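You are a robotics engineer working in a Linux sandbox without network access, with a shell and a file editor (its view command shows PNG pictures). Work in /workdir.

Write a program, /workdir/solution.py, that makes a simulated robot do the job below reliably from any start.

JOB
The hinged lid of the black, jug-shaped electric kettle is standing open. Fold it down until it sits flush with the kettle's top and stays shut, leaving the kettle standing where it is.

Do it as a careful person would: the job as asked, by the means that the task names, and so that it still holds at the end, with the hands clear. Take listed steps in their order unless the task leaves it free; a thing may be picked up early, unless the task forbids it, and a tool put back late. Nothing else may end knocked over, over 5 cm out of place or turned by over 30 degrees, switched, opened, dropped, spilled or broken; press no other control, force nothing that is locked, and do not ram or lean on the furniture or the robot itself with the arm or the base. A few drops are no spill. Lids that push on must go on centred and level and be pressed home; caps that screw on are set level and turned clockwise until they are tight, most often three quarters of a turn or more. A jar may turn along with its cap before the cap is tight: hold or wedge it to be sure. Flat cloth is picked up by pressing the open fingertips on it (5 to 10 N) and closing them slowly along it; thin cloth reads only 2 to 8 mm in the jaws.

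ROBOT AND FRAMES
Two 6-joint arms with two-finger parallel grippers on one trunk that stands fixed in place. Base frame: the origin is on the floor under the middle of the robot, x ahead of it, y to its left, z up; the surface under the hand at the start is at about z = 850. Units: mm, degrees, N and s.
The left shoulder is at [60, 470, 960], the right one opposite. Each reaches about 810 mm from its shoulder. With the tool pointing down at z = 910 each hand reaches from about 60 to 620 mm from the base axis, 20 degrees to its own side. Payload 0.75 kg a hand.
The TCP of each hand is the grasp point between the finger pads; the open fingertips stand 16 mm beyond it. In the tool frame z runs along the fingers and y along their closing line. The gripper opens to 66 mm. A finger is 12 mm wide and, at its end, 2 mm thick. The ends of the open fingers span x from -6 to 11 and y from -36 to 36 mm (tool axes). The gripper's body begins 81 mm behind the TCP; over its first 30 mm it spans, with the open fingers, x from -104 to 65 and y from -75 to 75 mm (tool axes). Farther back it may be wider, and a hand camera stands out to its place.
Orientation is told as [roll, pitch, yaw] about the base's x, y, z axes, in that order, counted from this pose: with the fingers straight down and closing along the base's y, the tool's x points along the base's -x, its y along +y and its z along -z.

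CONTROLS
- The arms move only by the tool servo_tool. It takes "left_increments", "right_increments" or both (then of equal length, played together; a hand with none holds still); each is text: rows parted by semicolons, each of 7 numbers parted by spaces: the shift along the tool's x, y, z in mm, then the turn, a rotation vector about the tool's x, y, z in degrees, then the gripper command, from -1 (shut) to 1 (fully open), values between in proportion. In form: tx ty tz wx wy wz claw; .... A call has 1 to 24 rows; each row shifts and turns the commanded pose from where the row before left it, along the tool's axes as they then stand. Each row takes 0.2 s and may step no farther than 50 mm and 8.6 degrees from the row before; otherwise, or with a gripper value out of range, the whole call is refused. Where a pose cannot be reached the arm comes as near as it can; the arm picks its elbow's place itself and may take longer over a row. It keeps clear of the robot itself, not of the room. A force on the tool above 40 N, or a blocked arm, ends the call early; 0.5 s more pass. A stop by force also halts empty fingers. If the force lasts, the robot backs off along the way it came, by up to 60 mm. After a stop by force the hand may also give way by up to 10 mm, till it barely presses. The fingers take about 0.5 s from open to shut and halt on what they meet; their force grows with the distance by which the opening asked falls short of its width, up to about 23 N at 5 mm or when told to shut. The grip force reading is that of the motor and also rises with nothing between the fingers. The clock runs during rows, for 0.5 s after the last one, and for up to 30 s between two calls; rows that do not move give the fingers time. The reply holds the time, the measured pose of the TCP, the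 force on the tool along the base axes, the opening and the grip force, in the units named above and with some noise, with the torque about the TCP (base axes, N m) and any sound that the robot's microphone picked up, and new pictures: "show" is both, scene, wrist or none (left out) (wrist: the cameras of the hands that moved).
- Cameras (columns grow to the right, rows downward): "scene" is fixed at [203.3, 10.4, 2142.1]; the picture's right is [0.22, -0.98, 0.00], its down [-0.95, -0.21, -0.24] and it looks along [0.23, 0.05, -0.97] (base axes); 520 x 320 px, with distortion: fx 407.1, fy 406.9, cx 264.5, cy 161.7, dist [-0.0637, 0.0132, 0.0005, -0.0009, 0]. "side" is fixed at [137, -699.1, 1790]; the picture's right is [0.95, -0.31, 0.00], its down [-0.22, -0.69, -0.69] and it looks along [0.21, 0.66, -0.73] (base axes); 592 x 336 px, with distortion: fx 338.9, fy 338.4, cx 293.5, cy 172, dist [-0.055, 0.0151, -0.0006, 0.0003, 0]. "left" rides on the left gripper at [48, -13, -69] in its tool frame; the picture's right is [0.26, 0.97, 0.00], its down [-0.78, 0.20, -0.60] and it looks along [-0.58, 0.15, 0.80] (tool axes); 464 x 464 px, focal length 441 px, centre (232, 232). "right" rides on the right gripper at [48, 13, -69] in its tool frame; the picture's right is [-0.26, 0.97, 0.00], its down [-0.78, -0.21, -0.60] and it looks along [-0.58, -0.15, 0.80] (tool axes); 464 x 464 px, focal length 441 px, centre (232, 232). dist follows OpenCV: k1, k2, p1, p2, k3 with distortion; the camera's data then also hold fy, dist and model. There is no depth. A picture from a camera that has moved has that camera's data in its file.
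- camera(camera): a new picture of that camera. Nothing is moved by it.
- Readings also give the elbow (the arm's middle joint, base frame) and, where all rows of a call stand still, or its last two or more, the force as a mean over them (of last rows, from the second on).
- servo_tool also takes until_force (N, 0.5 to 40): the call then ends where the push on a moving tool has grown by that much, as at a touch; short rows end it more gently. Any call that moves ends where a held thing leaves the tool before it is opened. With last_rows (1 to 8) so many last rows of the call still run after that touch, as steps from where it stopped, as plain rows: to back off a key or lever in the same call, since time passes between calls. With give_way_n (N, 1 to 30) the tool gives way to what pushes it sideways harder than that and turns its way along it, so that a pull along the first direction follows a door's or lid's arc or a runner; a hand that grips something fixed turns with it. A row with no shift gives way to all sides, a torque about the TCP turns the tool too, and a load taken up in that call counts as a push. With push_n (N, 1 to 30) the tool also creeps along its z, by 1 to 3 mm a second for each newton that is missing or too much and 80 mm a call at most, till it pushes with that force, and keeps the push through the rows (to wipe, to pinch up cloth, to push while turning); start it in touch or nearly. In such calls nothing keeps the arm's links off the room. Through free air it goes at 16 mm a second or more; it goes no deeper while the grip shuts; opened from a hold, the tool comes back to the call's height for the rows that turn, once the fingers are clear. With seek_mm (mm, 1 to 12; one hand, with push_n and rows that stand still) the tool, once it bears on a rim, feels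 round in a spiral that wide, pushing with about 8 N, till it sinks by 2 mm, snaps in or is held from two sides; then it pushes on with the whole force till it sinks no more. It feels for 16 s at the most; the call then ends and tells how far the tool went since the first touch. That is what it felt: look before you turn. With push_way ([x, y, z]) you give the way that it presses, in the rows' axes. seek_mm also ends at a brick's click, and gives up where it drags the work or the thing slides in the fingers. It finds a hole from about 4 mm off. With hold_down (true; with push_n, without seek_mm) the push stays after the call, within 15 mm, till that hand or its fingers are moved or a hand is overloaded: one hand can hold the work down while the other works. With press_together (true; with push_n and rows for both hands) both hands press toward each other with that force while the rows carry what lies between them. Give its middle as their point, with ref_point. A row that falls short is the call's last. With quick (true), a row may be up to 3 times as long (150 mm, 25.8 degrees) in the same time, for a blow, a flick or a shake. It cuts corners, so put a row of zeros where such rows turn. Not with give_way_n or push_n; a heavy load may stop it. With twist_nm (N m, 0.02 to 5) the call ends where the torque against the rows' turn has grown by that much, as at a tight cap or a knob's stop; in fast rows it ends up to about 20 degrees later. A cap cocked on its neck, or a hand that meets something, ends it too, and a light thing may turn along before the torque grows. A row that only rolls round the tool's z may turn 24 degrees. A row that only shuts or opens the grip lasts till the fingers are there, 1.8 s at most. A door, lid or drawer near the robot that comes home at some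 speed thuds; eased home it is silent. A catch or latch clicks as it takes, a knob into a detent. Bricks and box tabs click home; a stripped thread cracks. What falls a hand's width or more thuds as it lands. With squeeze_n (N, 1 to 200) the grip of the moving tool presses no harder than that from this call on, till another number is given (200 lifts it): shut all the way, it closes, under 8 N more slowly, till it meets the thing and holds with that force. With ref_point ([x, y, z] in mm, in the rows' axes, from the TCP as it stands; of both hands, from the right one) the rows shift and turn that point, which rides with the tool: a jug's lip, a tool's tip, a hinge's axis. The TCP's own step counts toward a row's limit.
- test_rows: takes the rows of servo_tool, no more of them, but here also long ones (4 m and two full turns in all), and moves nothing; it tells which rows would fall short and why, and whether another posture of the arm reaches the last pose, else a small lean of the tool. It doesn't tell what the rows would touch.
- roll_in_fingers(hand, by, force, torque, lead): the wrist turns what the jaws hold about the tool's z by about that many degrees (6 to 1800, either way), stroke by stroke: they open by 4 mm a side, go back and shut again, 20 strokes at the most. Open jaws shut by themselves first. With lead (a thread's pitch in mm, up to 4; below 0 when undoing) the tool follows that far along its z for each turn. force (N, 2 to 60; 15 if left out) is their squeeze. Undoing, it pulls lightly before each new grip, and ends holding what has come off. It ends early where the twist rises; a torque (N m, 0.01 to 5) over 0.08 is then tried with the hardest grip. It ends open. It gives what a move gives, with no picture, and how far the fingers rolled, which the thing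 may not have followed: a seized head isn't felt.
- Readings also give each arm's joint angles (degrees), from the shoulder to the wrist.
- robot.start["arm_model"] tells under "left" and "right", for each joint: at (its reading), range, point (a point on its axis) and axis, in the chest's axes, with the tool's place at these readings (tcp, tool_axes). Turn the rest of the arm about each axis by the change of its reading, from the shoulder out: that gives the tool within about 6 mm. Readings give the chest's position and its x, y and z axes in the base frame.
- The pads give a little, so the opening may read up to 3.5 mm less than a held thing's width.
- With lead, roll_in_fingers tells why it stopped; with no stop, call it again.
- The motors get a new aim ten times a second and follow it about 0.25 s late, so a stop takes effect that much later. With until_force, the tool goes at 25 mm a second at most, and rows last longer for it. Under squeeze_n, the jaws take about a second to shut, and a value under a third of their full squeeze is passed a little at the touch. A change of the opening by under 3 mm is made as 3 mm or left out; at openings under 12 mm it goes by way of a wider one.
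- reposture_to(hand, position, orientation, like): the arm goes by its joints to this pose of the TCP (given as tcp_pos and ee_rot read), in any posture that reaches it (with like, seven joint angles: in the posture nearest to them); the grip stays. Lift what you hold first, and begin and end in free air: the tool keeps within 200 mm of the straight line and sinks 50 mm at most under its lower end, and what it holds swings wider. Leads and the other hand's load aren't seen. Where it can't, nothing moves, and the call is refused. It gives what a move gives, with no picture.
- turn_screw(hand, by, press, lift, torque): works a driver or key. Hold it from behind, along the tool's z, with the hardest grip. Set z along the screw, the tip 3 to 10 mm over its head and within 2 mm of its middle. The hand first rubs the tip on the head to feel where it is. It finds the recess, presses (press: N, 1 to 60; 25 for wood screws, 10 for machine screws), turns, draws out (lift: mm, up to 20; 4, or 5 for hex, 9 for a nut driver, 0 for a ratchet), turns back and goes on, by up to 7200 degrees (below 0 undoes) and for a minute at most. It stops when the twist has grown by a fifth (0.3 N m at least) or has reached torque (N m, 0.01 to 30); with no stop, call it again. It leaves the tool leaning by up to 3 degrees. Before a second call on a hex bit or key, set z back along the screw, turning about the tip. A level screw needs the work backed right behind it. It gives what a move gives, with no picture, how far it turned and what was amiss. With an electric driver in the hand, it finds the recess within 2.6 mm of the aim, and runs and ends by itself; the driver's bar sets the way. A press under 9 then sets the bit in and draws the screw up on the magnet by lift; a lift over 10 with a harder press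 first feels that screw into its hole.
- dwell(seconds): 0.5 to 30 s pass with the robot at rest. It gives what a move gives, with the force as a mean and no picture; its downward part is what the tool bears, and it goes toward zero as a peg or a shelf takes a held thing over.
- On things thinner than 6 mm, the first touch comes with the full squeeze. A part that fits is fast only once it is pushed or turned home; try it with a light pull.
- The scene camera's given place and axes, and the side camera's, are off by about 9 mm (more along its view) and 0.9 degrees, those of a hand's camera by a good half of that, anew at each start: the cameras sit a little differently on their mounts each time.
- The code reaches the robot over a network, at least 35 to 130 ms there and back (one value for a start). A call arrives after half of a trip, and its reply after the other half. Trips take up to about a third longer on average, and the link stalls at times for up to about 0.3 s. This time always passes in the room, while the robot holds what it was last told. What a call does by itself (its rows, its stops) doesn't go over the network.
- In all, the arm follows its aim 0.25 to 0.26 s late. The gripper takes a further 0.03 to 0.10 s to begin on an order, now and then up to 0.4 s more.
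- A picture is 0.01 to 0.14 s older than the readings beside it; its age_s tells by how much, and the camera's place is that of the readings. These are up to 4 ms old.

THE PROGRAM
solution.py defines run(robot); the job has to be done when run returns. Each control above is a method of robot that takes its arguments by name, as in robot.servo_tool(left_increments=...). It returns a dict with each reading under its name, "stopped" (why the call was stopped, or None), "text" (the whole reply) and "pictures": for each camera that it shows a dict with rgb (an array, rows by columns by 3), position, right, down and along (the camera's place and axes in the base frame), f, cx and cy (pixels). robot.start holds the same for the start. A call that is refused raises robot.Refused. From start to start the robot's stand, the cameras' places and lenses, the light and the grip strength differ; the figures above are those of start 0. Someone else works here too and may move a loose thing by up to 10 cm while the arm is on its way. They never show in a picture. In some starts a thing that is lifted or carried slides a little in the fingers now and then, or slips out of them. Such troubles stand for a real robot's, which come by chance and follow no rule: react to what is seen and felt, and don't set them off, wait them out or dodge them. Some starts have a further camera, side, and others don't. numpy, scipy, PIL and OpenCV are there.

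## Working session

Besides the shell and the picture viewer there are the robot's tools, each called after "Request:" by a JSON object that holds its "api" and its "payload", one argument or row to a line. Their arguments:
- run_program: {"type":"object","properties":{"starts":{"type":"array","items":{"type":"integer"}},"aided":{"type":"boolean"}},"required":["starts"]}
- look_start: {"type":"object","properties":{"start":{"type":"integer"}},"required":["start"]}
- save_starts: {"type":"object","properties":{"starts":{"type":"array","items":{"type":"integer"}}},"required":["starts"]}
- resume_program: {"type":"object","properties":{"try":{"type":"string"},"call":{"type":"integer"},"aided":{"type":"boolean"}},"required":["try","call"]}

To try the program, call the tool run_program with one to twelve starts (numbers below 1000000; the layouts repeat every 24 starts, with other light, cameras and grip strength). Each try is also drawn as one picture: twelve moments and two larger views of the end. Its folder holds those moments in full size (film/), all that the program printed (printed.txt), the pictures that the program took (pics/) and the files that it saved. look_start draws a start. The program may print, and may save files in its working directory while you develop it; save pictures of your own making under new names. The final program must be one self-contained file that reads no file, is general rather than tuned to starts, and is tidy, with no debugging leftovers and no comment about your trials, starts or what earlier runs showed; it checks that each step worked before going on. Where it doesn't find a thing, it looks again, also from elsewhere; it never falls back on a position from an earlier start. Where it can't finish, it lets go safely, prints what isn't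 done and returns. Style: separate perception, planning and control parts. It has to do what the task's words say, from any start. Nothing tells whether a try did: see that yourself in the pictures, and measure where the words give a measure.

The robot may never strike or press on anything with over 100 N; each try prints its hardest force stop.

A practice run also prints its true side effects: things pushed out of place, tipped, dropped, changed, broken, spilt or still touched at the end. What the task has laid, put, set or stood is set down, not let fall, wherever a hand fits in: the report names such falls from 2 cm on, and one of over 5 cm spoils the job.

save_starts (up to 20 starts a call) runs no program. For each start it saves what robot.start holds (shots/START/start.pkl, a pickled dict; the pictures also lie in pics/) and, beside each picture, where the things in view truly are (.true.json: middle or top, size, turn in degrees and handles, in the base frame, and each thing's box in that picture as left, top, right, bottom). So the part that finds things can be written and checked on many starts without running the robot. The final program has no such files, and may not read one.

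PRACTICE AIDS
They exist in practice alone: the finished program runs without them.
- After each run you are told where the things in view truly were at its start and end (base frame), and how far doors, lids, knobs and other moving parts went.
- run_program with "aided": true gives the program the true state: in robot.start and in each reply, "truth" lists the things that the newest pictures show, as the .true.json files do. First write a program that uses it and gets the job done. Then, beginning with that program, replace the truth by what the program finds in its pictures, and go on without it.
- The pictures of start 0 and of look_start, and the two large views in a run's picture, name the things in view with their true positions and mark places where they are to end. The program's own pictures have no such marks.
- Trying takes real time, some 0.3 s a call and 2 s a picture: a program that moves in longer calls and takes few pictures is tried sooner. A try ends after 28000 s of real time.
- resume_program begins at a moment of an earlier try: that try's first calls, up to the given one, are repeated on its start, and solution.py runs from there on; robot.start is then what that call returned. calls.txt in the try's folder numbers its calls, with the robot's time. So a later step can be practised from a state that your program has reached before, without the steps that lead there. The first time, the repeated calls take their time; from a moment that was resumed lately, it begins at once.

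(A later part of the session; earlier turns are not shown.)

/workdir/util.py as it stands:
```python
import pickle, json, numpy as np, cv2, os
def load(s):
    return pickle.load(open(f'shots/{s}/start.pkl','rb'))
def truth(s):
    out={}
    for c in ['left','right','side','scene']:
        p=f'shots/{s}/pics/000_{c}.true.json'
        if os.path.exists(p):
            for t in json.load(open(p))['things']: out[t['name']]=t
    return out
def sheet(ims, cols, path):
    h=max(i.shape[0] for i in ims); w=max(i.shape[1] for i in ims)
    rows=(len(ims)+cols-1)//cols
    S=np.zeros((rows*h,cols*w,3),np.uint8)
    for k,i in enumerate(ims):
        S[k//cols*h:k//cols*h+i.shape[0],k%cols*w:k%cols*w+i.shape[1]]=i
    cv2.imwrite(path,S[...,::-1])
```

View /workdir/v/a.png

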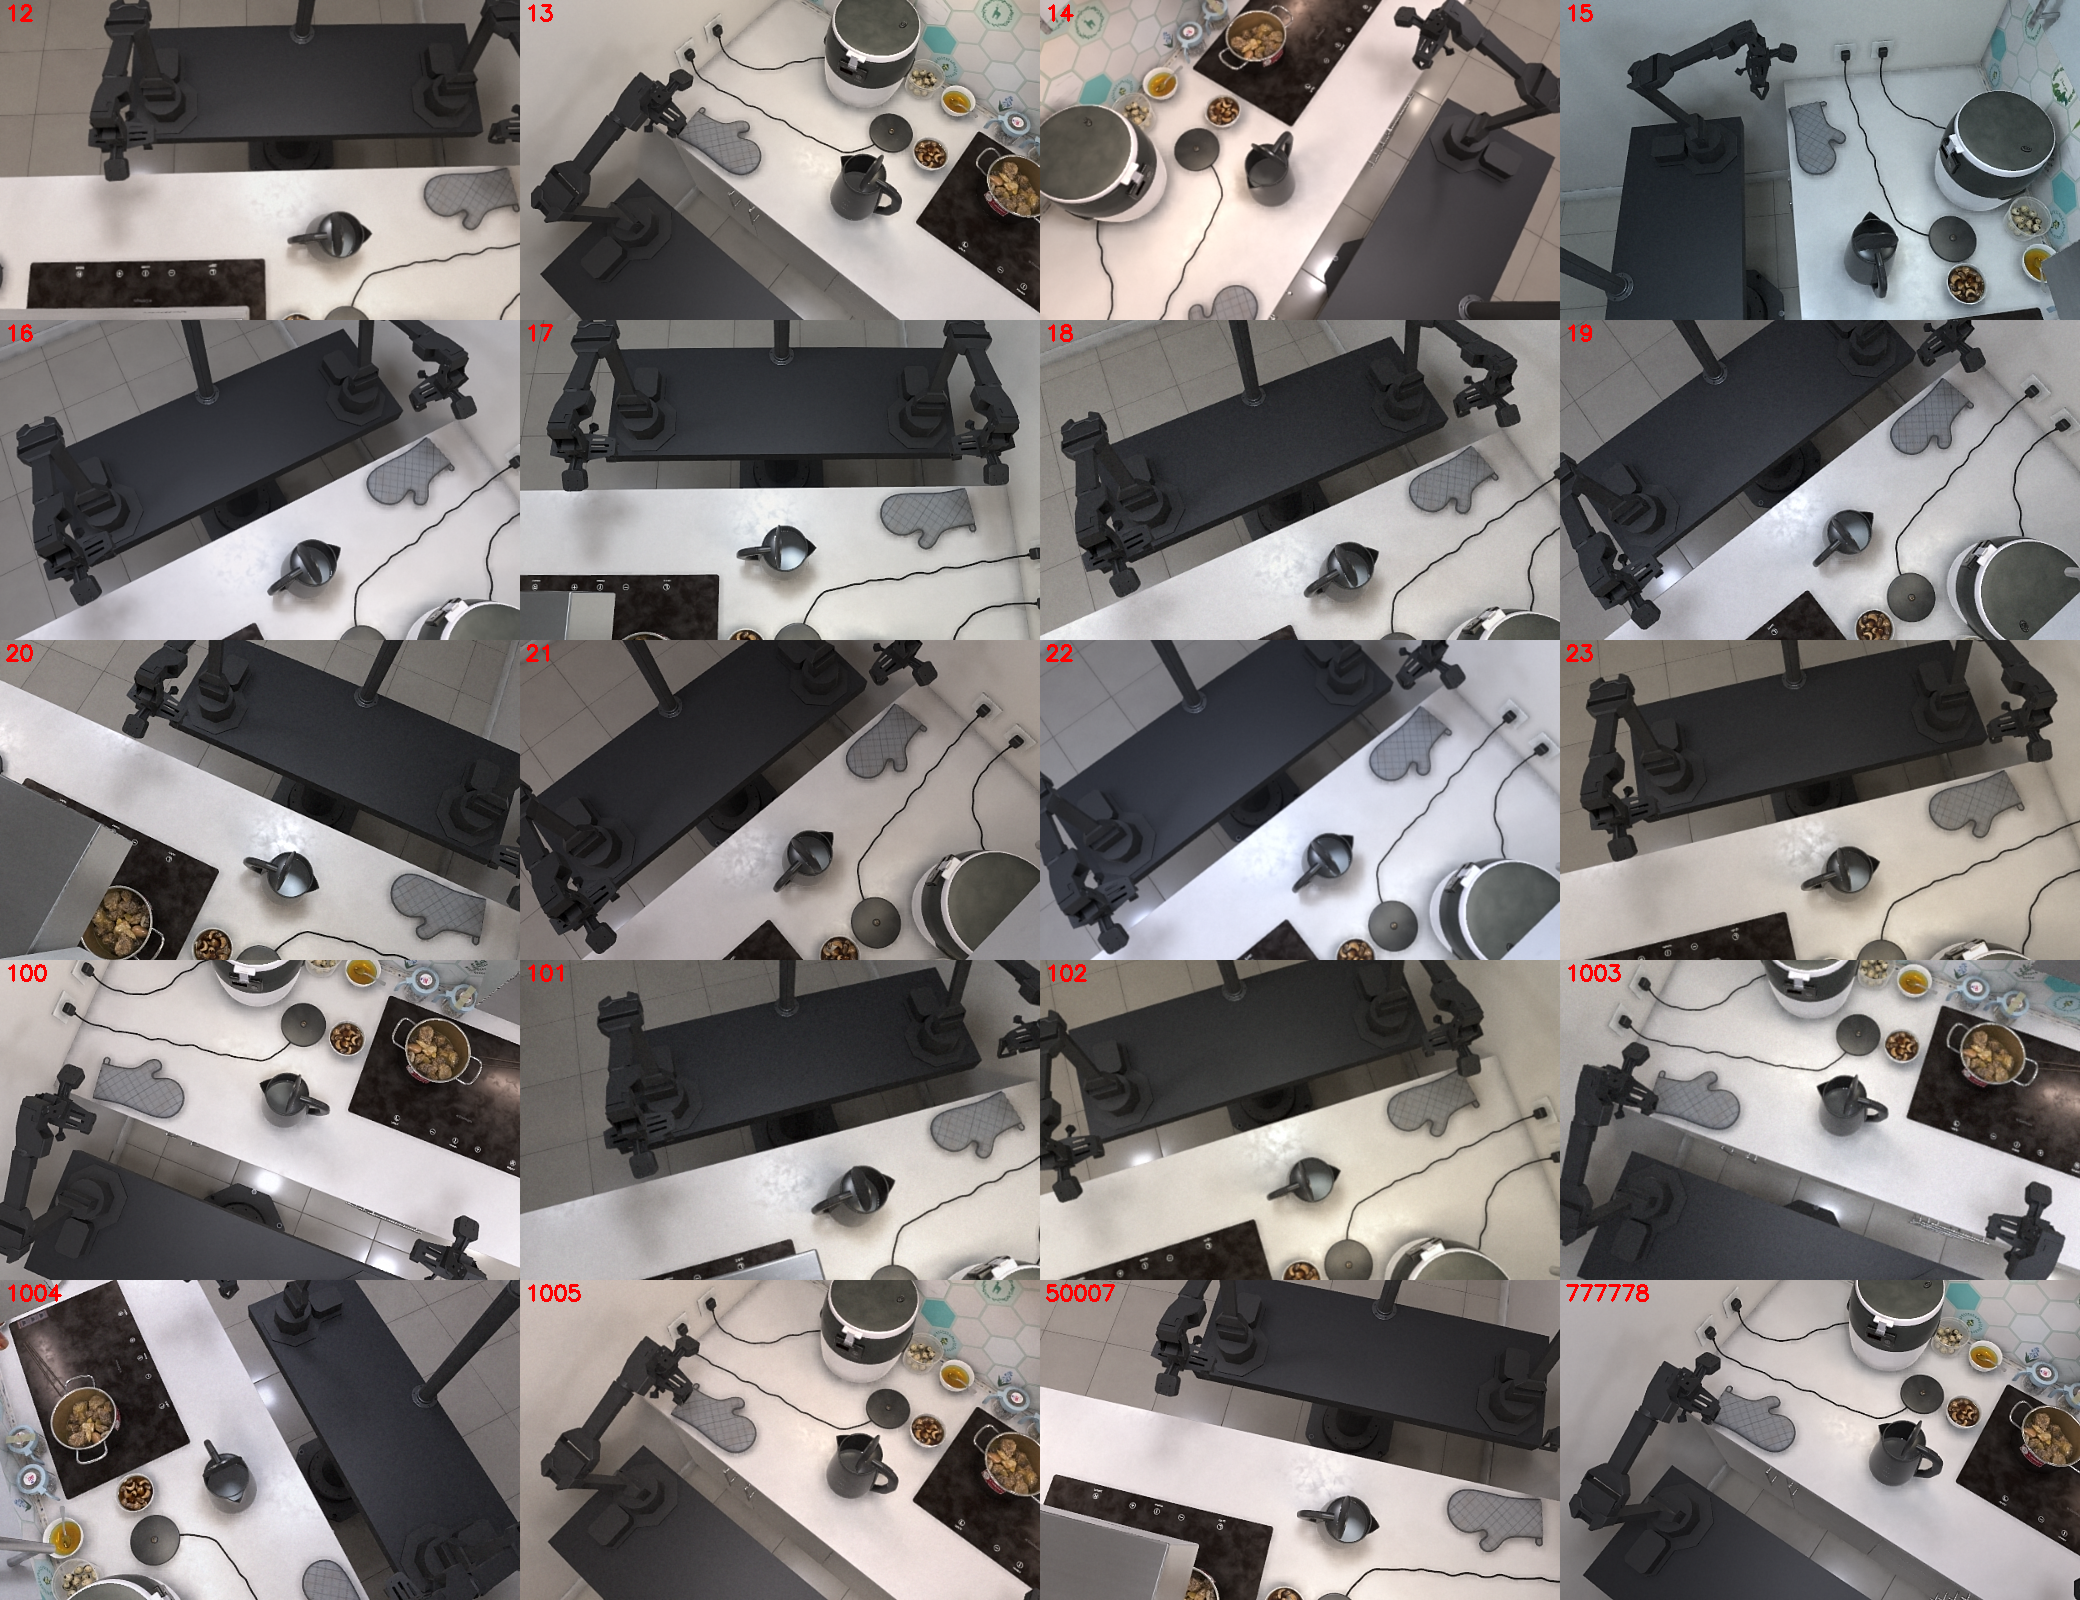

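View /workdir/v/b.png

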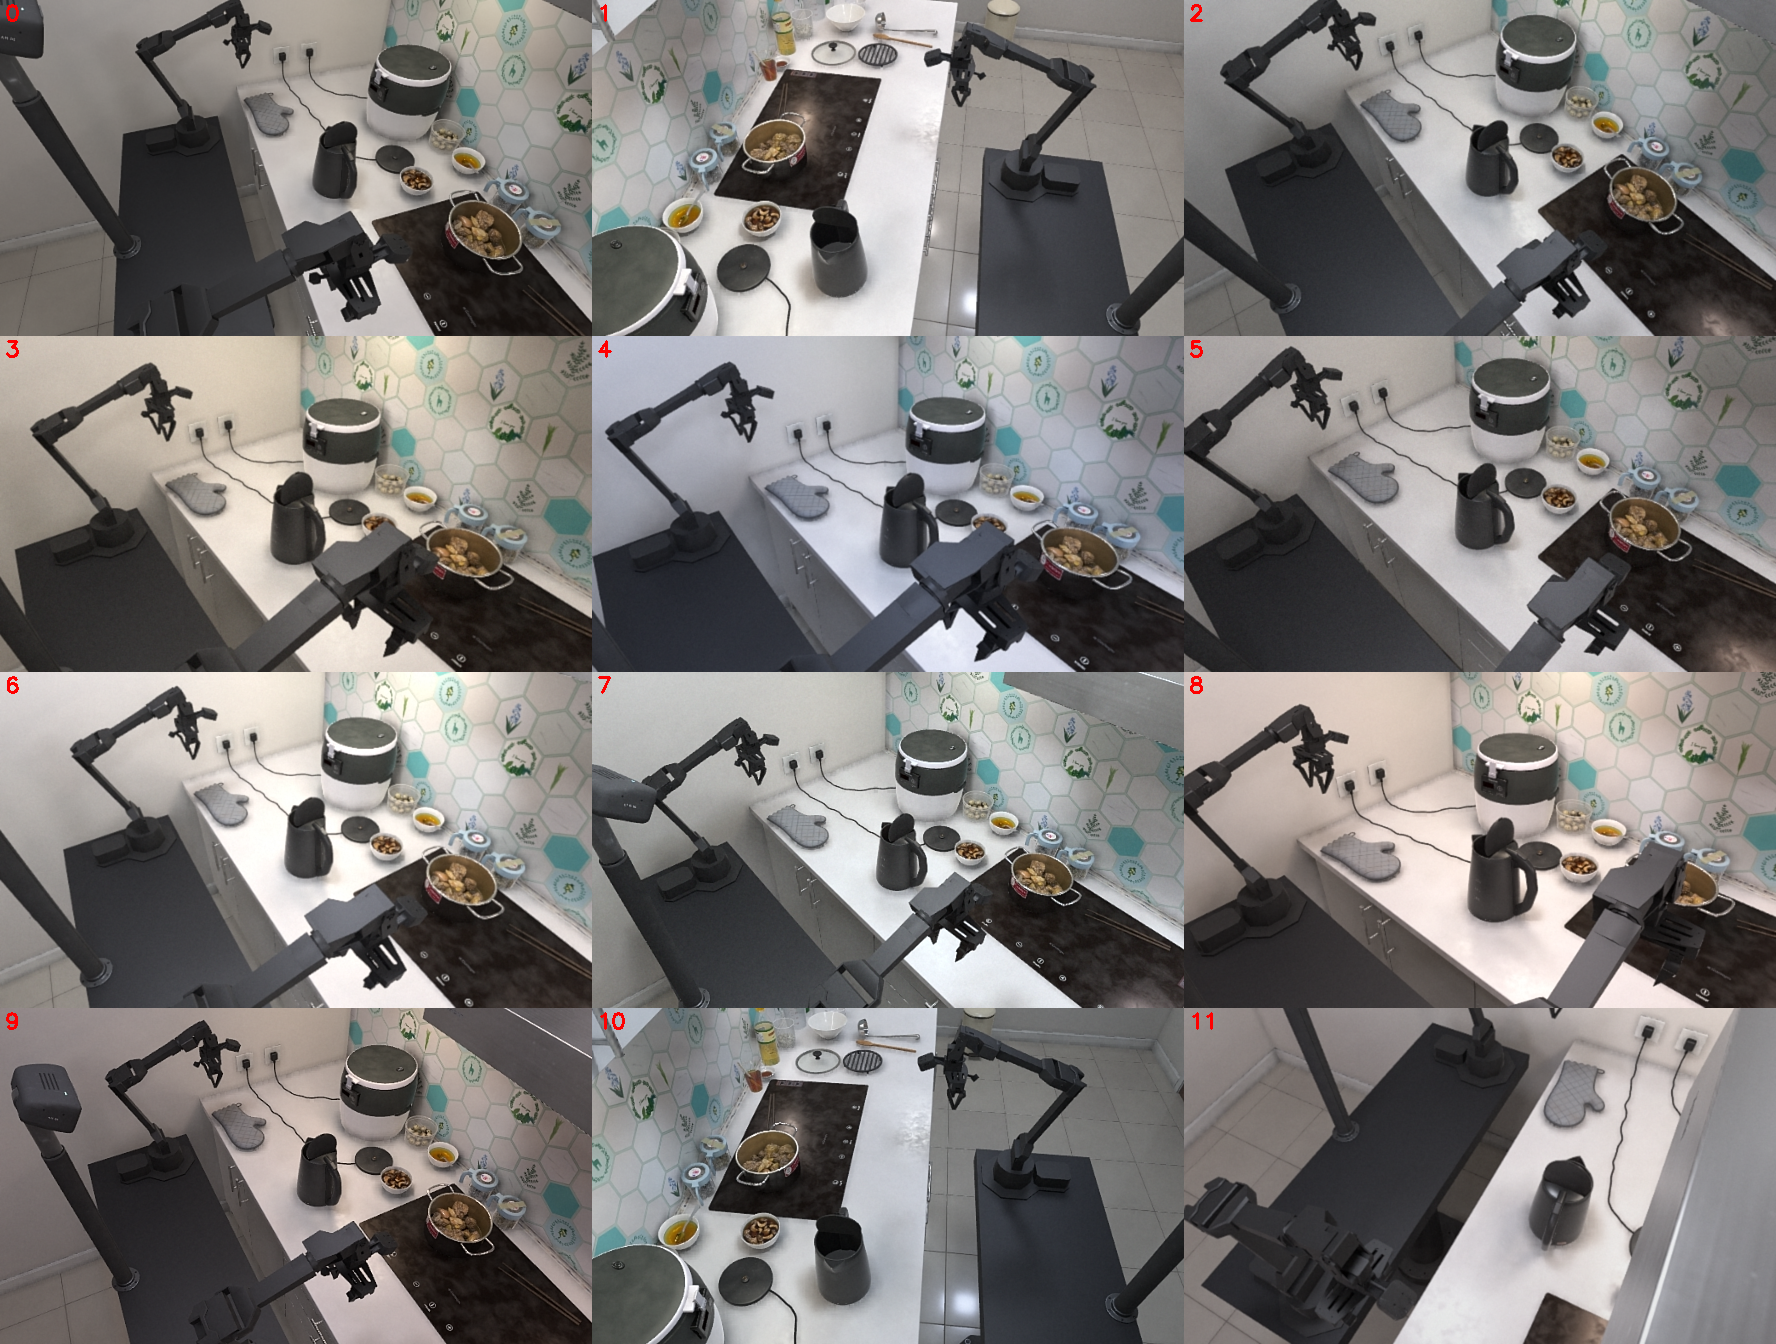

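```bash
cd /workdir; cat >> util.py <<'E'
def project(cam,P):
    P=np.asarray(P,float)-cam['position']
    z=P@cam['along']; x=P@cam['right']/z; y=P@cam['down']/z
    if 'dist' in cam:
        k1,k2,p1,p2,k3=cam['dist']; r2=x*x+y*y; k=1+r2*(k1+r2*(k2+r2*k3))
        x,y=x*k+2*p1*x*y+p2*(r2+2*x*x), y*k+p1*(r2+2*y*y)+2*p2*x*y
    return np.stack([cam['cx']+cam['f']*x, cam['cy']+cam.get('fy',cam['f'])*y],-1)
def crop(im,c,h,z,gamma=0.6):
    M=np.array([[z,0,z*(h-c[0])],[0,z,z*(h-c[1])]],float)
    o=cv2.warpAffine(im,M,(int(2*h*z),int(2*h*z)),flags=cv2.INTER_CUBIC)
    return (255*(o/255.)**gamma).astype(np.uint8)
E
python3 -c "
from util import *
ims=[]
for s,c in [(0,'scene'),(17,'scene'),(13,'scene'),(15,'scene'),(1,'side'),(8,'side'),(11,'side'),(1004,'scene')]:
    d=load(s); t=truth(s)['kettle lid']; cam=d['pictures'][c]
    p=project(cam,np.array(t['pivot'])+[0,25,-60])
    ims.append(crop(cam['rgb'],p,60,3.5))
sheet(ims,4,'v/a.png')
"
```

```text
(no output)
```

View /workdir/v/a.png

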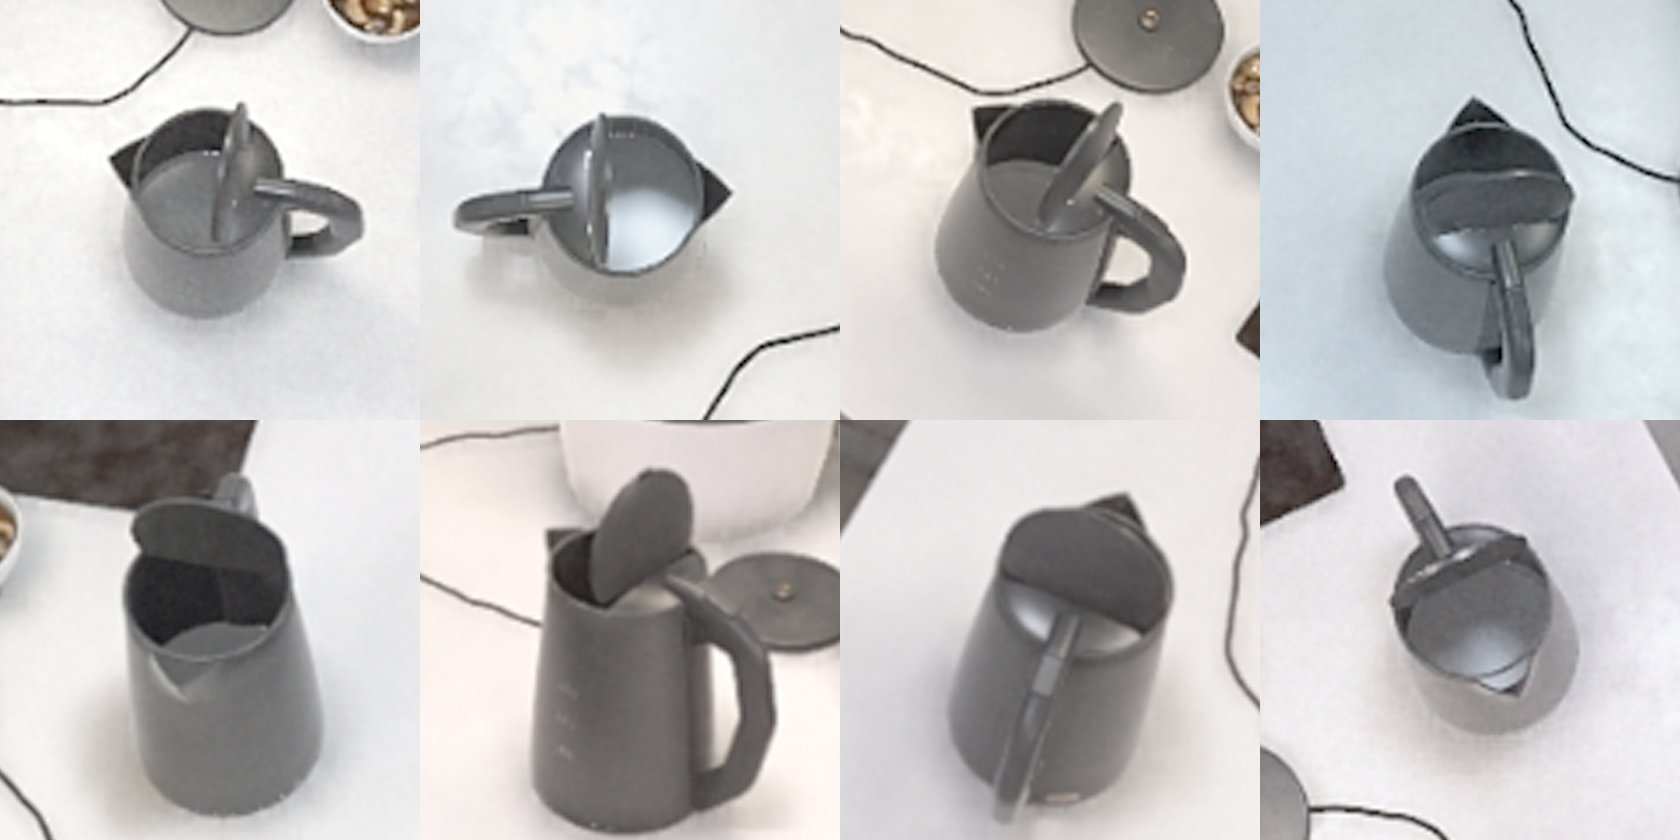

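```bash
cd /workdir; cat > lib0.py <<'E'
import numpy as np, pickle
from scipy.spatial.transform import Rotation as Rot
R0=np.diag([-1.,1,-1])
def rot_of(rpy): return Rot.from_euler('xyz',rpy,degrees=True).as_matrix()@R0
def tool(az,lean,roll=0):
    return Rot.from_euler('ZY',[az,-lean],degrees=True).as_matrix()@R0@Rot.from_euler('z',roll,degrees=True).as_matrix()
class Arm:
    def __init__(s,robot,side):
        s.robot=robot; s.side=side; s.take(robot.start); s.grip=1.0
        s.cp=s.p.copy(); s.cR=s.R.copy(); s.log=[]
    def take(s,r):
        s.r=r; s.p=np.array(r[s.side+'_tcp_pos']); s.R=rot_of(r[s.side+'_ee_rot']); s.F=np.array(r[s.side+'_wrist_force'])
    def rows(s,way,mm=35,deg=7):
        p,R=s.cp,s.cR; out=[]
        for q,S in way:
            q=np.array(q,float)
            w=Rot.from_matrix(R.T@S).as_rotvec()
            n=max(1,int(np.ceil(max(np.linalg.norm(q-p)/mm,np.degrees(np.linalg.norm(w))/deg))))
            d=(q-p)/n
            for i in range(n):
                t=R.T@d; R=R@Rot.from_rotvec(w/n).as_matrix(); p=p+d
                out.append((list(t)+list(np.degrees(w/n))+[s.grip],p,R))
        return out
    def go(s,way,mm=35,deg=7,**kw):
        rows=s.rows(way,mm,deg)
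        for i in range(0,len(rows),24):
            c=rows[i:i+24]
            r=s.robot.servo_tool(**{s.side+'_increments':';'.join(' '.join('%.3f'%v for v in x[0]) for x in c)},**kw)
            s.take(r); s.cp,s.cR=c[-1][1],c[-1][2]
            if r['stopped']: break
        lid=[t for t in r.get('truth',[]) if t['name']=='kettle lid'] if isinstance(r.get('truth'),list) else r.get('truth')
        print(s.side,'cmd',s.cp.round(1),'err',(s.p-s.cp).round(1),'rot',np.degrees(Rot.from_matrix(s.R@s.cR.T).as_rotvec()).round(1),'F',s.F,'stop',r['stopped'],'q',r[s.side+'_joint angles'])
        return r
E
cat lib0.py > solution.py; cat >> solution.py <<'E'
def run(robot):
    print(robot.start['truth'])
    lid=[t for t in (robot.start['truth']['things'] if isinstance(robot.start['truth'],dict) else robot.start['truth']) if t['name']=='kettle lid'][0]
    piv=np.array(lid['pivot']); c=piv+[0,22,0]
    out=[]
    for side,sg in (('right',-1),('left',1)):
        a=Arm(robot,side); home=(a.p.copy(),a.R.copy())
        sh=np.array([60,470*sg,960.])
        d=c-sh; az=np.degrees(np.arctan2(d[1],d[0])); u=np.array([np.cos(np.radians(az)),np.sin(np.radians(az)),0])
        for back,h,lean,daz in ((330,150,22,0),(250,130,25,0),(160,130,35,0),(260,60,35,0)):
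            r=a.go([(c-u*back+[0,0,h],tool(az+daz+8*-sg*0,lean))],show='both')
            out.append(r)
            r=a.go([(a.cp,a.cR)])
        print(r['text'])
        a.go([(a.cp+[0,0,60],a.cR),home])
    pickle.dump(out,open('explore.pkl','wb'))
E
```

```text
(no output)
```

Request:
{"api": "run_program", "payload": {
  "starts": [0],
  "aided": true
}}

```text
start 0: the program ran to its end; ended at 25 s after 18 calls; force stops 0; side effects: none; picture: runs/003_start0/film.png
truly, at the start (base frame, mm): kettle lid middle [520.0, 33.0, 1092.0], turned to 84.8 degrees (shut 0.0, open 85.0); oven glove middle [411.0, 511.0, 864.0], turned -82.0 degrees; kettle cord middle [592.0, 453.0, 860.0]; kettle plug middle [540.0, 788.0, 980.0], turned 0.0 degrees; hob power key middle [612.0, -515.0, 856.0], slid to -0.0 (shut 0.0, open 2.0); hob minus key middle [612.0, -435.0, 856.0], slid to -0.0 (shut 0.0, open 2.0)
truly, at the end (base frame, mm): kettle lid middle [520.0, 33.0, 1092.0], turned to 84.8 degrees (shut 0.0, open 85.0); oven glove middle [411.0, 511.0, 864.0], turned -82.0 degrees; kettle cord middle [592.0, 453.0, 860.0]; kettle plug middle [540.0, 788.0, 980.0], turned 0.0 degrees; hob power key middle [612.0, -515.0, 856.0], slid to -0.0 (shut 0.0, open 2.0); hob minus key middle [612.0, -435.0, 856.0], slid to -0.0 (shut 0.0, open 2.0)
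truly, parts that move: kettle lid turns from 0 (shut) to 85 (open) degrees: 84.8 at the start, 84.8 to 84.8 on the way, 84.8 at the end; hob power key slides from 0 (shut) to 2 (open) mm: -0 at the start, -0 to -0 on the way, -0 at the end; hob minus key slides from 0 (shut) to 2 (open) mm: -0 at the start, -0 to -0 on the way, -0 at the end; kettle switch turns from 0 (shut) to 12 (open) degrees: 0 at the start, 0 to 0 on the way, 0 at the end; left ring key slides from 0 (shut) to 2 (open) mm: -0 at the start, -0 to -0 on the way, -0 at the end; hob plus key slides from 0 (shut) to 2 (open) mm: -0 at the start, -0 to -0 on the way, -0 at the end; rice cooker lid catch turns from 0 (shut) to 22 (open) degrees: -0 at the start, -0 to -0 on the way, -0 at the end
 0.0, 94.6, -0.6, 58.6, 0.2]
right_elbow: [77.1, -449.9, 1265.0]
right joints allow a turn about the tool's z of: [170.0, -170.0]
chest position: [0.0, -0.0, 960.0]
chest axes: [[1.0, 0.0, 0.0], [0.0, 1.0, 0.0], [0.0, 0.0, 1.0]]
right cmd [ 300.6 -469.9 1158.7] err [ 0.5  2.1 -0.3] rot [-0.  -0.2  0.1] F [-0.5  0.8 -3. ] stop None q [0.3, -19.4, 0.0, 90.9, 0.2, 108.5, 0.4]
left cmd [ 277.1  270.4 1209. ] err [-3.7  2.7 -4. ] rot [0.9 0.3 0.2] F [ -7.4   7.5 -11.2] stop None q [43.2, -21.1, 0.0, 85.4, -0.7, 94.5, 0.5]
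left cmd [ 277.1  270.4 1209. ] err [-3.6  1.9 -3.5] rot [0.9 0.1 0. ] F [ -7.    7.4 -11.6] stop None q [43.4, -21.0, 0.0, 85.3, -0.8, 94.4, 0.5]
left cmd [ 336.   216.2 1189. ] err [-3.9  2.6 -2.9] rot [0.9 0.2 0.1] F [ -8.8   8.3 -13.2] stop None q [43.1, -10.0, 0.0, 80.0, -0.8, 85.8, 0.3]
left cmd [ 336.   216.2 1189. ] err [-3.3  1.7 -2.6] rot [0.9 0.1 0.1] F [-10.2   7.7 -10.7] stop None q [43.1, -9.8, 0.0, 79.8, -0.8, 85.8, 0.3]
left cmd [ 402.2  155.3 1189. ] err [-4.   2.  -3.8] rot [0.8 0.3 0.1] F [-12.3  11.6 -11.6] stop None q [43.0, 0.5, 0.0, 71.8, -0.7, 73.5, 0.4]
left cmd [ 402.2  155.3 1189. ] err [-3.2  1.2 -3.5] rot [0.8 0.2 0.1] F [-11.1  10.5 -10.6] stop None q [43.1, 0.7, 0.0, 71.6, -0.7, 73.4, 0.4]
left cmd [ 328.6  223.  1119. ] err [ 2.  -2.9 -5.3] rot [1.2 0.6 0.1] F [11.5 -9.1  7.3] stop None q [43.2, -19.1, 0.0, 105.9, -0.9, 59.6, 0.7]
left cmd [ 328.6  223.  1119. ] err [ 1.1 -2.5 -6.1] rot [1.2 0.6 0.1] F [11.2 -8.3  8.3] stop None q [43.2, -19.3, 0.0, 106.2, -0.9, 59.4, 0.7]
time_s: 22.6
left_tcp_pos: [329.7, 220.5, 1112.9]
left_ee_rot: [0.6, -33.7, -42.8]
left_wrist_force: [11.2, -8.3, 8.3]
left_mean force: [11.15, -8.91, 8.24]
left_moment: [0.19, 0.34, -0.02]
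left_opening: 66.0
left_grasp_force: 0.1
left_joint angles: [43.2, -19.3, 0.0, 106.2, -0.9, 59.4, 0.7]
left_elbow: [29.0, 499.0, 1263.0]
right_tcp_pos: [300.6, -469.3, 1158.2]
right_ee_rot: [0.1, 0.1, -0.3]
right_wrist_force: [2.0, 0.6, -0.4]
right_mean force: [2.58, 0.38, 0.11]
right_moment: [0.09, -0.22, 0.03]
right_opening: 66.0
right_grasp_force: 0.0
right_joint angles: [0.0, -19.4, 0.0, 90.9, 0.2, 108.6, 0.3]
right_elbow: [15.9, -470.0, 1263.1]
left joints allow a turn about the tool's z of: [170.0, -170.0]
chest position: [0.0, -0.0, 960.0]
chest axes: [[1.0, 0.0, 0.0], [0.0, 1.0, 0.0], [0.0, 0.0, 1.0]]
left cmd [ 300.   469.9 1158.1] err [-1.4 -1.   0.5] rot [-0.3 -0.6 -0.5] F [-10.5   0.1 -13.7] stop None q [0.1, -19.9, 0.0, 91.3, 0.2, 108.5, -0.3]
```

```bash
cd /workdir; ls runs/003_start0 runs/003_start0/*/; head -c 3500 runs/003_start0/printed.txt; cat runs/003_start0/calls.txt | cut -c1-150 | head -5; python3 -c "
from util import *
o=pickle.load(open('runs/003_start0/explore.pkl','rb'))
print([list(r['pictures']) for r in o])
ims=[(255*(r['pictures']['right' if i<4 else 'left']['rgb']/255)**.7).astype(np.uint8) for i,r in enumerate(o)]
sheet(ims,4,'v/a.png')
"
```

```text
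runs/003_start0:
calls.txt
explore.pkl
film
film.png
pics
printed.txt
solution.py

runs/003_start0/film/:
00_0s.png
01_2s.png
02_4s.png
03_4s.png
04_7s.png
05_9s.png
06_15s.png
07_17s.png
08_19s.png
09_19s.png
10_22s.png
11_25s.png

runs/003_start0/pics/:
000_left.json
000_left.png
000_right.json
000_right.png
000_scene.json
000_scene.png
000_side.json
000_side.png
001_right.json
001_right.png
001_scene.json
001_scene.png
003_right.json
003_right.png
003_scene.json
003_scene.png
005_right.json
005_right.png
005_scene.json
005_scene.png
007_right.json
007_right.png
007_scene.json
007_scene.png
010_left.json
010_left.png
010_scene.json
010_scene.png
012_left.json
012_left.png
012_scene.json
012_scene.png
014_left.json
014_left.png
014_scene.json
014_scene.png
016_left.json
016_left.png
016_scene.json
016_scene.png
[{'name': 'kettle lid', 'centre': [520.0, 33.0, 1092.0], 'handles': [[520.0, 34.0, 1144.0]], 'moves': 'turns', 'axis': [1.0, 0.0, 0.0], 'pivot': [520.0, 25.0, 1059.0], 'now': 84.8, 'shut_open': [0.0, 85.0]}, {'name': 'oven glove', 'centre': [411.0, 511.0, 864.0], 'size': [292.0, 180.0, 28.0], 'yaw': -82.0, 'tilt': 0, 'foot_top_z': [850.0, 878.0]}, {'name': 'kettle cord', 'centre': [592.0, 453.0, 860.0], 'corners': [[723.0, 107.0, 856.0], [540.0, 778.0, 936.0], [540.0, 777.0, 950.0], [697.0, 118.0, 854.0]], 'top_z': 950.0}, {'name': 'kettle plug', 'centre': [540.0, 788.0, 980.0], 'size': [34.0, 38.0, 43.0], 'yaw': 0.0, 'tilt': 90, 'foot_top_z': [961.0, 999.0]}, {'name': 'hob power key', 'centre': [612.0, -515.0, 856.0], 'handles': [[612.0, -515.0, 858.0]], 'moves': 'slides', 'axis': [0.0, 0.0, -1.0], 'now': -0.0, 'shut_open': [0.0, 2.0]}, {'name': 'hob minus key', 'centre': [612.0, -435.0, 856.0], 'handles': [[612.0, -435.0, 858.0]], 'moves': 'slides', 'axis': [0.0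, 0.0, -1.0], 'now': -0.0, 'shut_open': [0.0, 2.0]}]
right cmd [ 300.6 -199.5 1209. ] err [-1.6 -1.9 -1.8] rot [-0.7  0.3 -0.3] F [ -8.2  -9.  -11.6] stop None q [48.6, -8.3, 0.0, 73.0, -0.5, 94.0, 0.4]
right cmd [ 300.6 -199.5 1209. ] err [-1.9 -0.5 -1.2] rot [-0.6  0.1 -0.2] F [ -7.5  -9.3 -11. ] stop None q [48.8, -8.2, 0.0, 72.9, -0.5, 93.9, 0.4]
right cmd [ 353.8 -139.8 1189. ] err [-4.9 -0.8 -3. ] rot [-1.   0.2 -0.1] F [ -9.4 -11.2 -11. ] stop None q [49.1, 3.7, 0.0, 64.2, -0.8, 88.1, 0.6]
right cmd [ 353.8 -139.8 1189. ] err [-4.3 -0.2 -2.9] rot [-1.   0.1 -0.1] F [-10.2 -11.   -9.6] stop None q [49.1, 3.8, 0.0, 64.1, -0.9, 87.9, 0.6]
right cmd [ 413.6  -72.5 1189. ] err [-3.7 -1.4 -3.8] rot [-1.2  0.4 -0.1] F [-13.5 -13.3 -12.7] stop None q [48.8, 16.5, 0.0, 49.8, -0.8, 79.8, 0.3]
right cmd [ 413.6  -72.5 1189. ] err [-2.9 -0.6 -2.9] rot [-1.   0.2 -0.1] F [-13.6 -14.3 -12.9] stop None q [48.8, 16.7, 0.0, 49.4, -0.8, 79.8, 0.3]
right cmd [ 347.2 -147.2 1119. ] err [  2.6   3.2 -11.4] rot [-1.8  0.9  0. ] F [10.4 11.3  7. ] stop None q [48.6, -6.1, 0.0, 94.1, -0.6, 58.9, 0.2]
right cmd [ 347.2 -147.2 1119. ] err [  1.8   2.6 -12.9] rot [-1.8  0.9  0. ] F [10.2 12.7  6.8] stop None q [48.6, -6.3, 0.0, 94.6, -0.6, 58.6, 0.2]
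time_s: 9.7
left_tcp_pos: [299.8, 469.7, 1158.1]
left_ee_rot: [0.2, 0.5, 0.0]
left_wrist_force: [0.0, 1.1, -0.1]
left_mean force: [-0.57, 0.76, -1.08]
left_moment: [-0.08, -0.17, -0.05]
left_opening: 66.0
left_grasp_force: 0.0
left_joint angles: [0.2, -19.3, 0.0, 90.8, -0.2, 109.0, 0.1]
left_elbow: [17.0, 469.9, 1263.1]
right_tcp_pos: [349.0, -144.6, 1106.1]
right_ee_rot: [-0.6, -33.1, 48.7]
right_wrist_force: [10.2, 12.7, 6.8]
right_mean force: [11.22, 12.24, 7.44]
right_moment: [-0.31, 0.37, 0.03]
right_opening: 66.0
right_grasp_force: 0.1
right_joint angles: [48.6, -6.3, 0.0, 94.6, -0.6, 58.6, 0.2]
right_elbow: [77.1, -449.9, 1265.0]
right joints allow a turn about the tool's z of: [170.0, -170.0]
chest position: [0.0, -0.0, 960.0]
chest axes: [[1.0, 0.0, 0.0], [0.0, 1.0, 0.0], [0.0, 0.0, 1.0]]
right cmd [ 300.6 -469.9 1158.7] err [ 0.5  2.1 -0.3] rot [-0.  -0.2  0.1] F [-0.5  0.8 -3. ] stop None q [0.3, -19.4, 0.0, 90.9, 0.2, 108.5, 0.4]
left cmd [ 277.1  270.4 1209. ] err [-3.7  2.7 -4. ] rot [0.9 0.3 0.2] F [ -7.4   7.5 -11.2] stop None q [43.2, -21.1, 0.0, 85.4, -0.7, 94.5, 0.5]
left cmd [ 277.1  270.4 1209. ] err [-3.6  1.9 -3.5] rot [0.9 0.1 0. ] F [ -7.    7.4 -11.6] stop None q [43.4, -21.0, 0.0, 85.3, -0.8, 94.4, 0.5]
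left cmd [ 336.   2161 2.2 s servo_tool
2 3.1 s servo_tool
3 4.4 s servo_tool
4 5.3 s servo_tool
5 6.5 s servo_tool
[['scene', 'right'], ['scene', 'right'], ['scene', 'right'], ['scene', 'right'], ['scene', 'left'], ['scene', 'left'], ['scene', 'left'], ['scene', 'left']]
```

View /workdir/v/a.png

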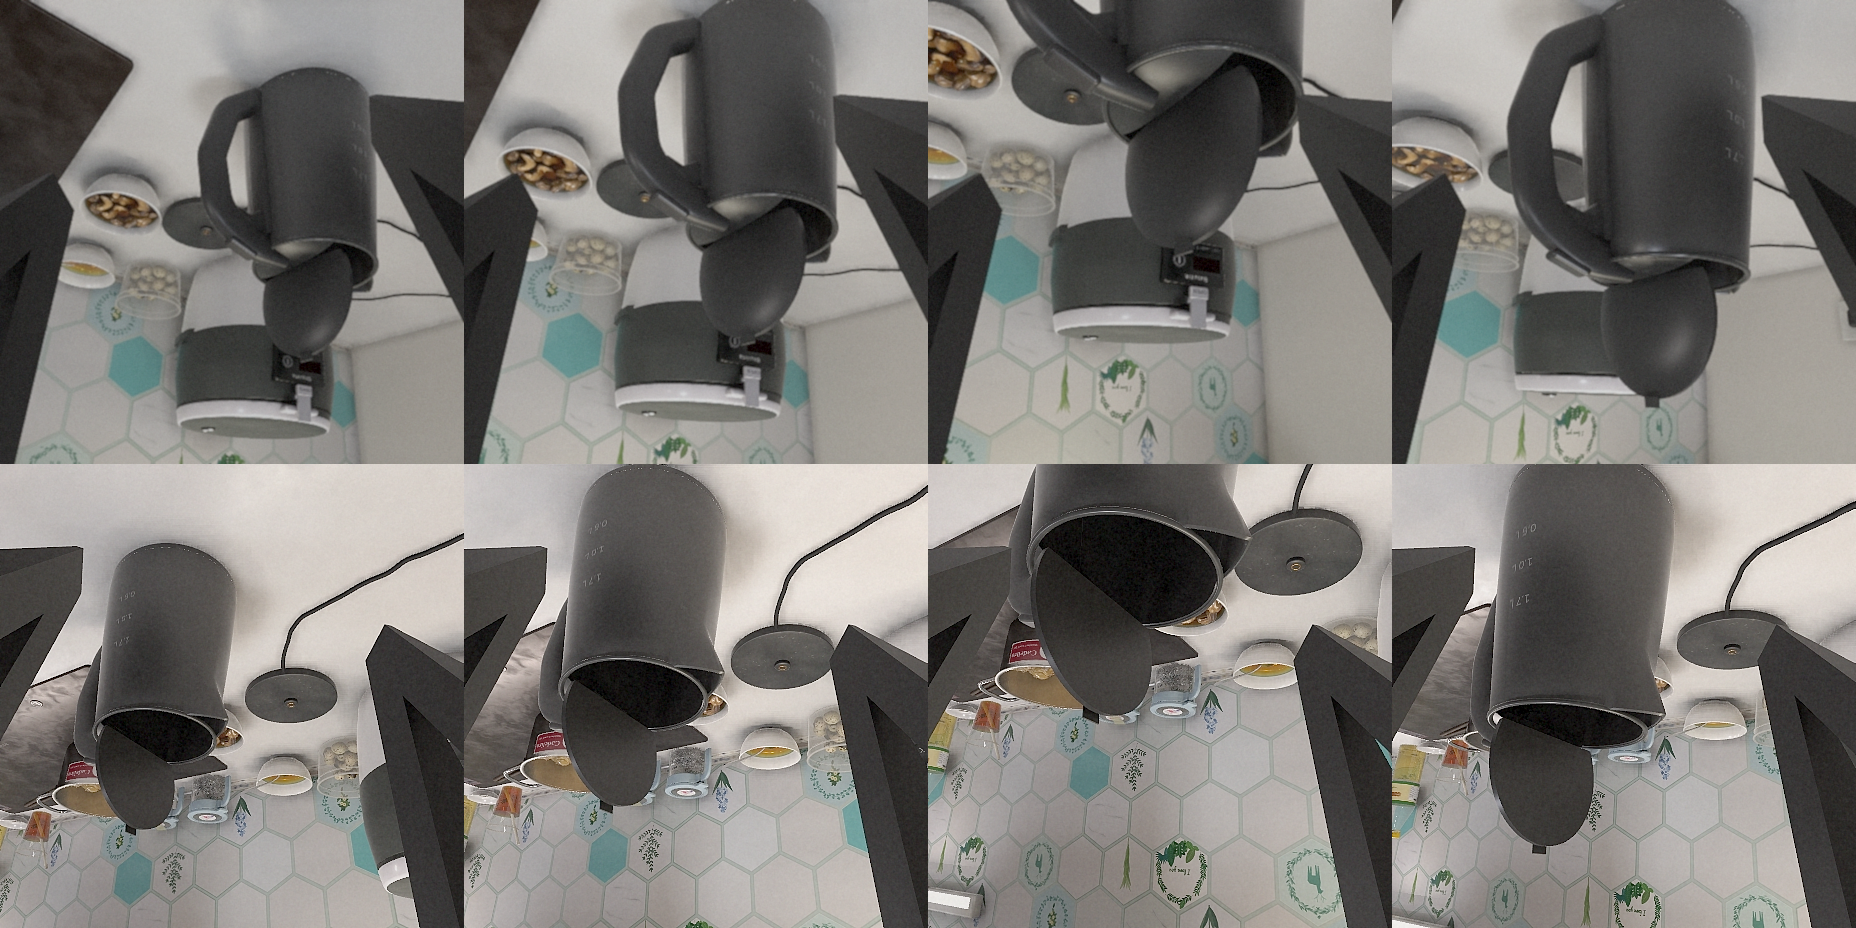

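```bash
cd /workdir; python3 -c "
from util import *
from lib0 import *
ims=[]
for s,c,h in [(8,'side','left'),(3,'side','left'),(1,'side','right'),(3,'side','right'),(0,'side','right'),(15,'scene','left')]:
    d=load(s); cam=d['pictures'][c]
    P=np.array(d[h+'_tcp_pos']); R=rot_of(d[h+'_ee_rot'])
    p=project(cam,P+R@[0,0,-80])
    im=crop(cam['rgb'],p,65,4,0.5)
    for q,col in (([0,0,16],(255,0,0)),([48,13 if h=='right' else -13,-69],(0,255,0)),([-104,0,-100],(0,0,255))):
        u=(project(cam,P+R@q)-p+65)*4; cv2.circle(im,tuple(int(x) for x in u),3,col,-1)
    ims.append(im)
sheet(ims,3,'v/a.png')
"
```

```text
(no output)
```

View /workdir/v/a.png

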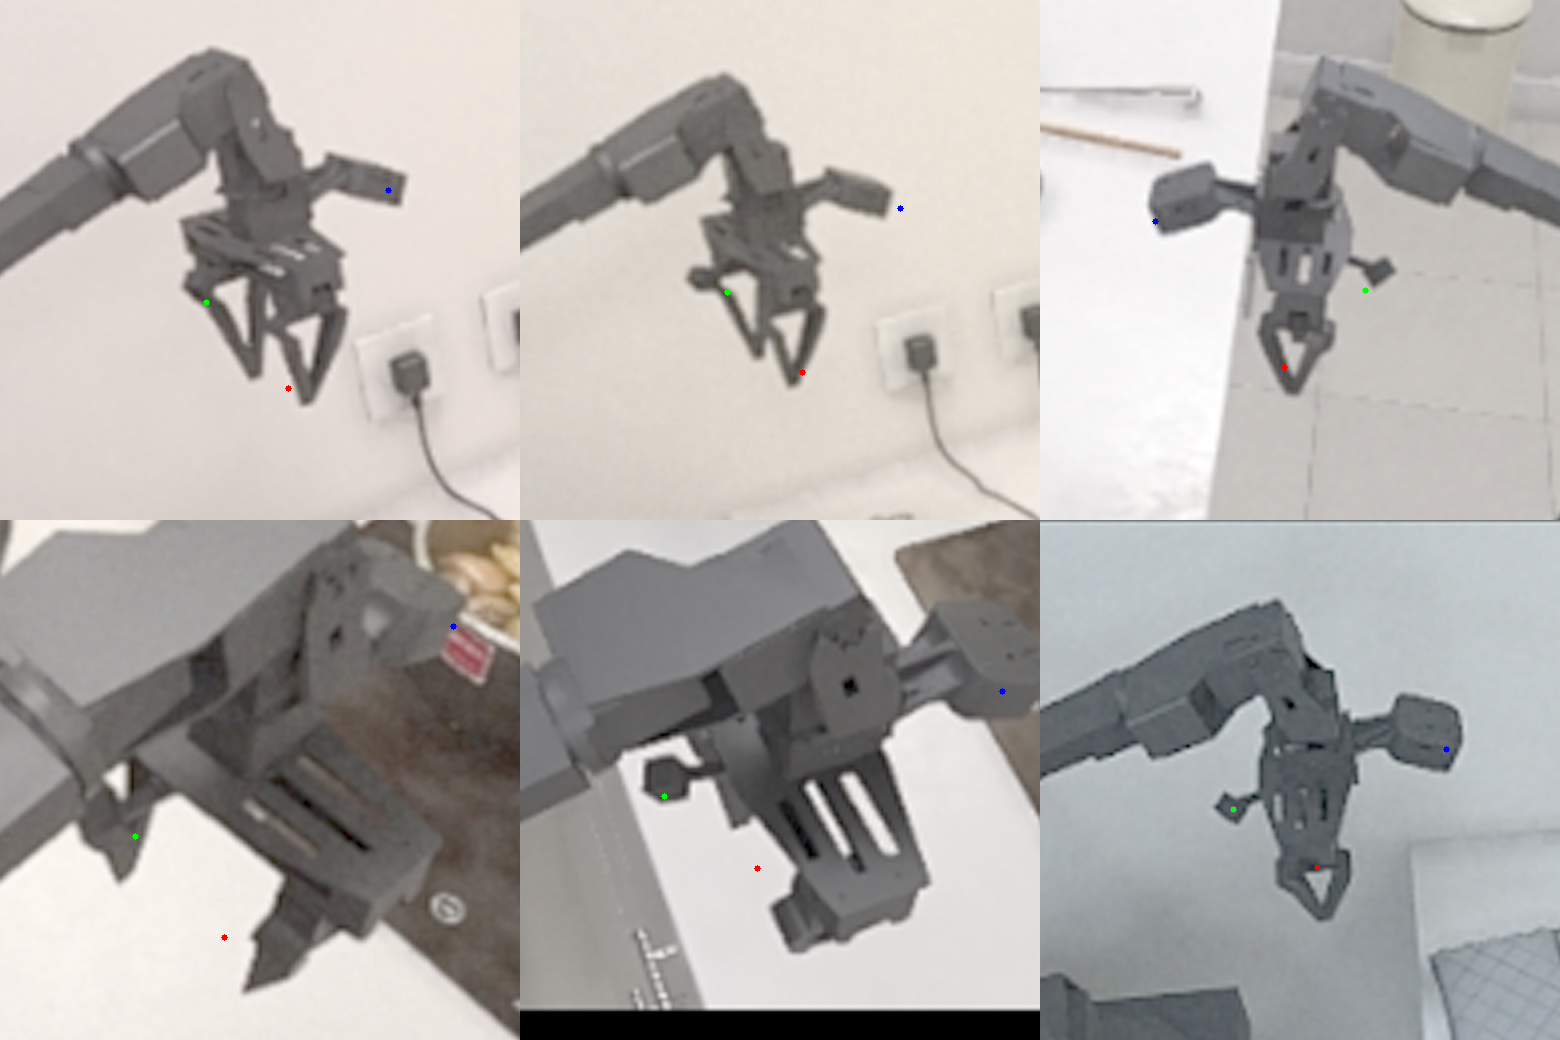

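```bash
cd /workdir; cat lib0.py > solution.py; cat >> solution.py <<'E'
def lid_of(r): 
    l=[t for t in r['truth'] if t['name']=='kettle lid']
    return l[0] if l else None
def run(robot):
    piv=np.array(lid_of(robot.start)['pivot']); c=piv+[0,22,0]
    out=[]
    a=Arm(robot,'right'); home=(a.p.copy(),a.R.copy())
    l=Arm(robot,'left')
    d=c-[60,470,960]; az=np.degrees(np.arctan2(d[1],d[0])); u=np.array([np.cos(np.radians(az)),np.sin(np.radians(az)),0])
    l.go([(c-u*300+[0,0,90],tool(az+10,32))],show='wrist')
    d=c-[60,-470,960]; az=np.degrees(np.arctan2(d[1],d[0])); u=np.array([np.cos(np.radians(az)),np.sin(np.radians(az)),0])
    R=tool(az-3,60,-155)
    def tip(p): return (np.array(p)-R[:,2]*16,R)
    def go(p,**kw):
        r=a.go([tip(p)],**kw); r['pictures'].update(robot.camera(camera='left')['pictures']); out.append(r)
        ld=lid_of(r); print('   tip',(a.p+a.R[:,2]*16-piv).round(1),'lid',ld and (ld['now'],ld['pivot']),[x for x in r['text'].split('\n') if 'sound' in x or 'click' in x],[k for k in r if k not in robot.start])
    a.go([(c-u*260+[0,0,170],tool(az,50,-80))])
    go(c-u*160+[0,0,170],show='both')
    go(c-u*110+[0,0,130],show='both')
    a.grip=-1
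    go(piv+[-10,-40,75],show='both')
    def arc(ang,rad=58,off=8):
        t=np.radians(ang); return piv+[0,rad*np.cos(t)-off*np.sin(t),rad*np.sin(t)+off*np.cos(t)]
    for ang in (85,70,55,40,25,12,0,-8,-16,-24):
        go(arc(ang) if ang>=0 else arc(0)+[0,0,ang],mm=8,show='wrist')
    go(arc(0)+[0,0,50],mm=10,show='both')
    a.grip=1
    go(c-u*110+[0,0,130],show='both')
    pickle.dump(out,open('explore.pkl','wb'))
E
```

```text
(no output)
```

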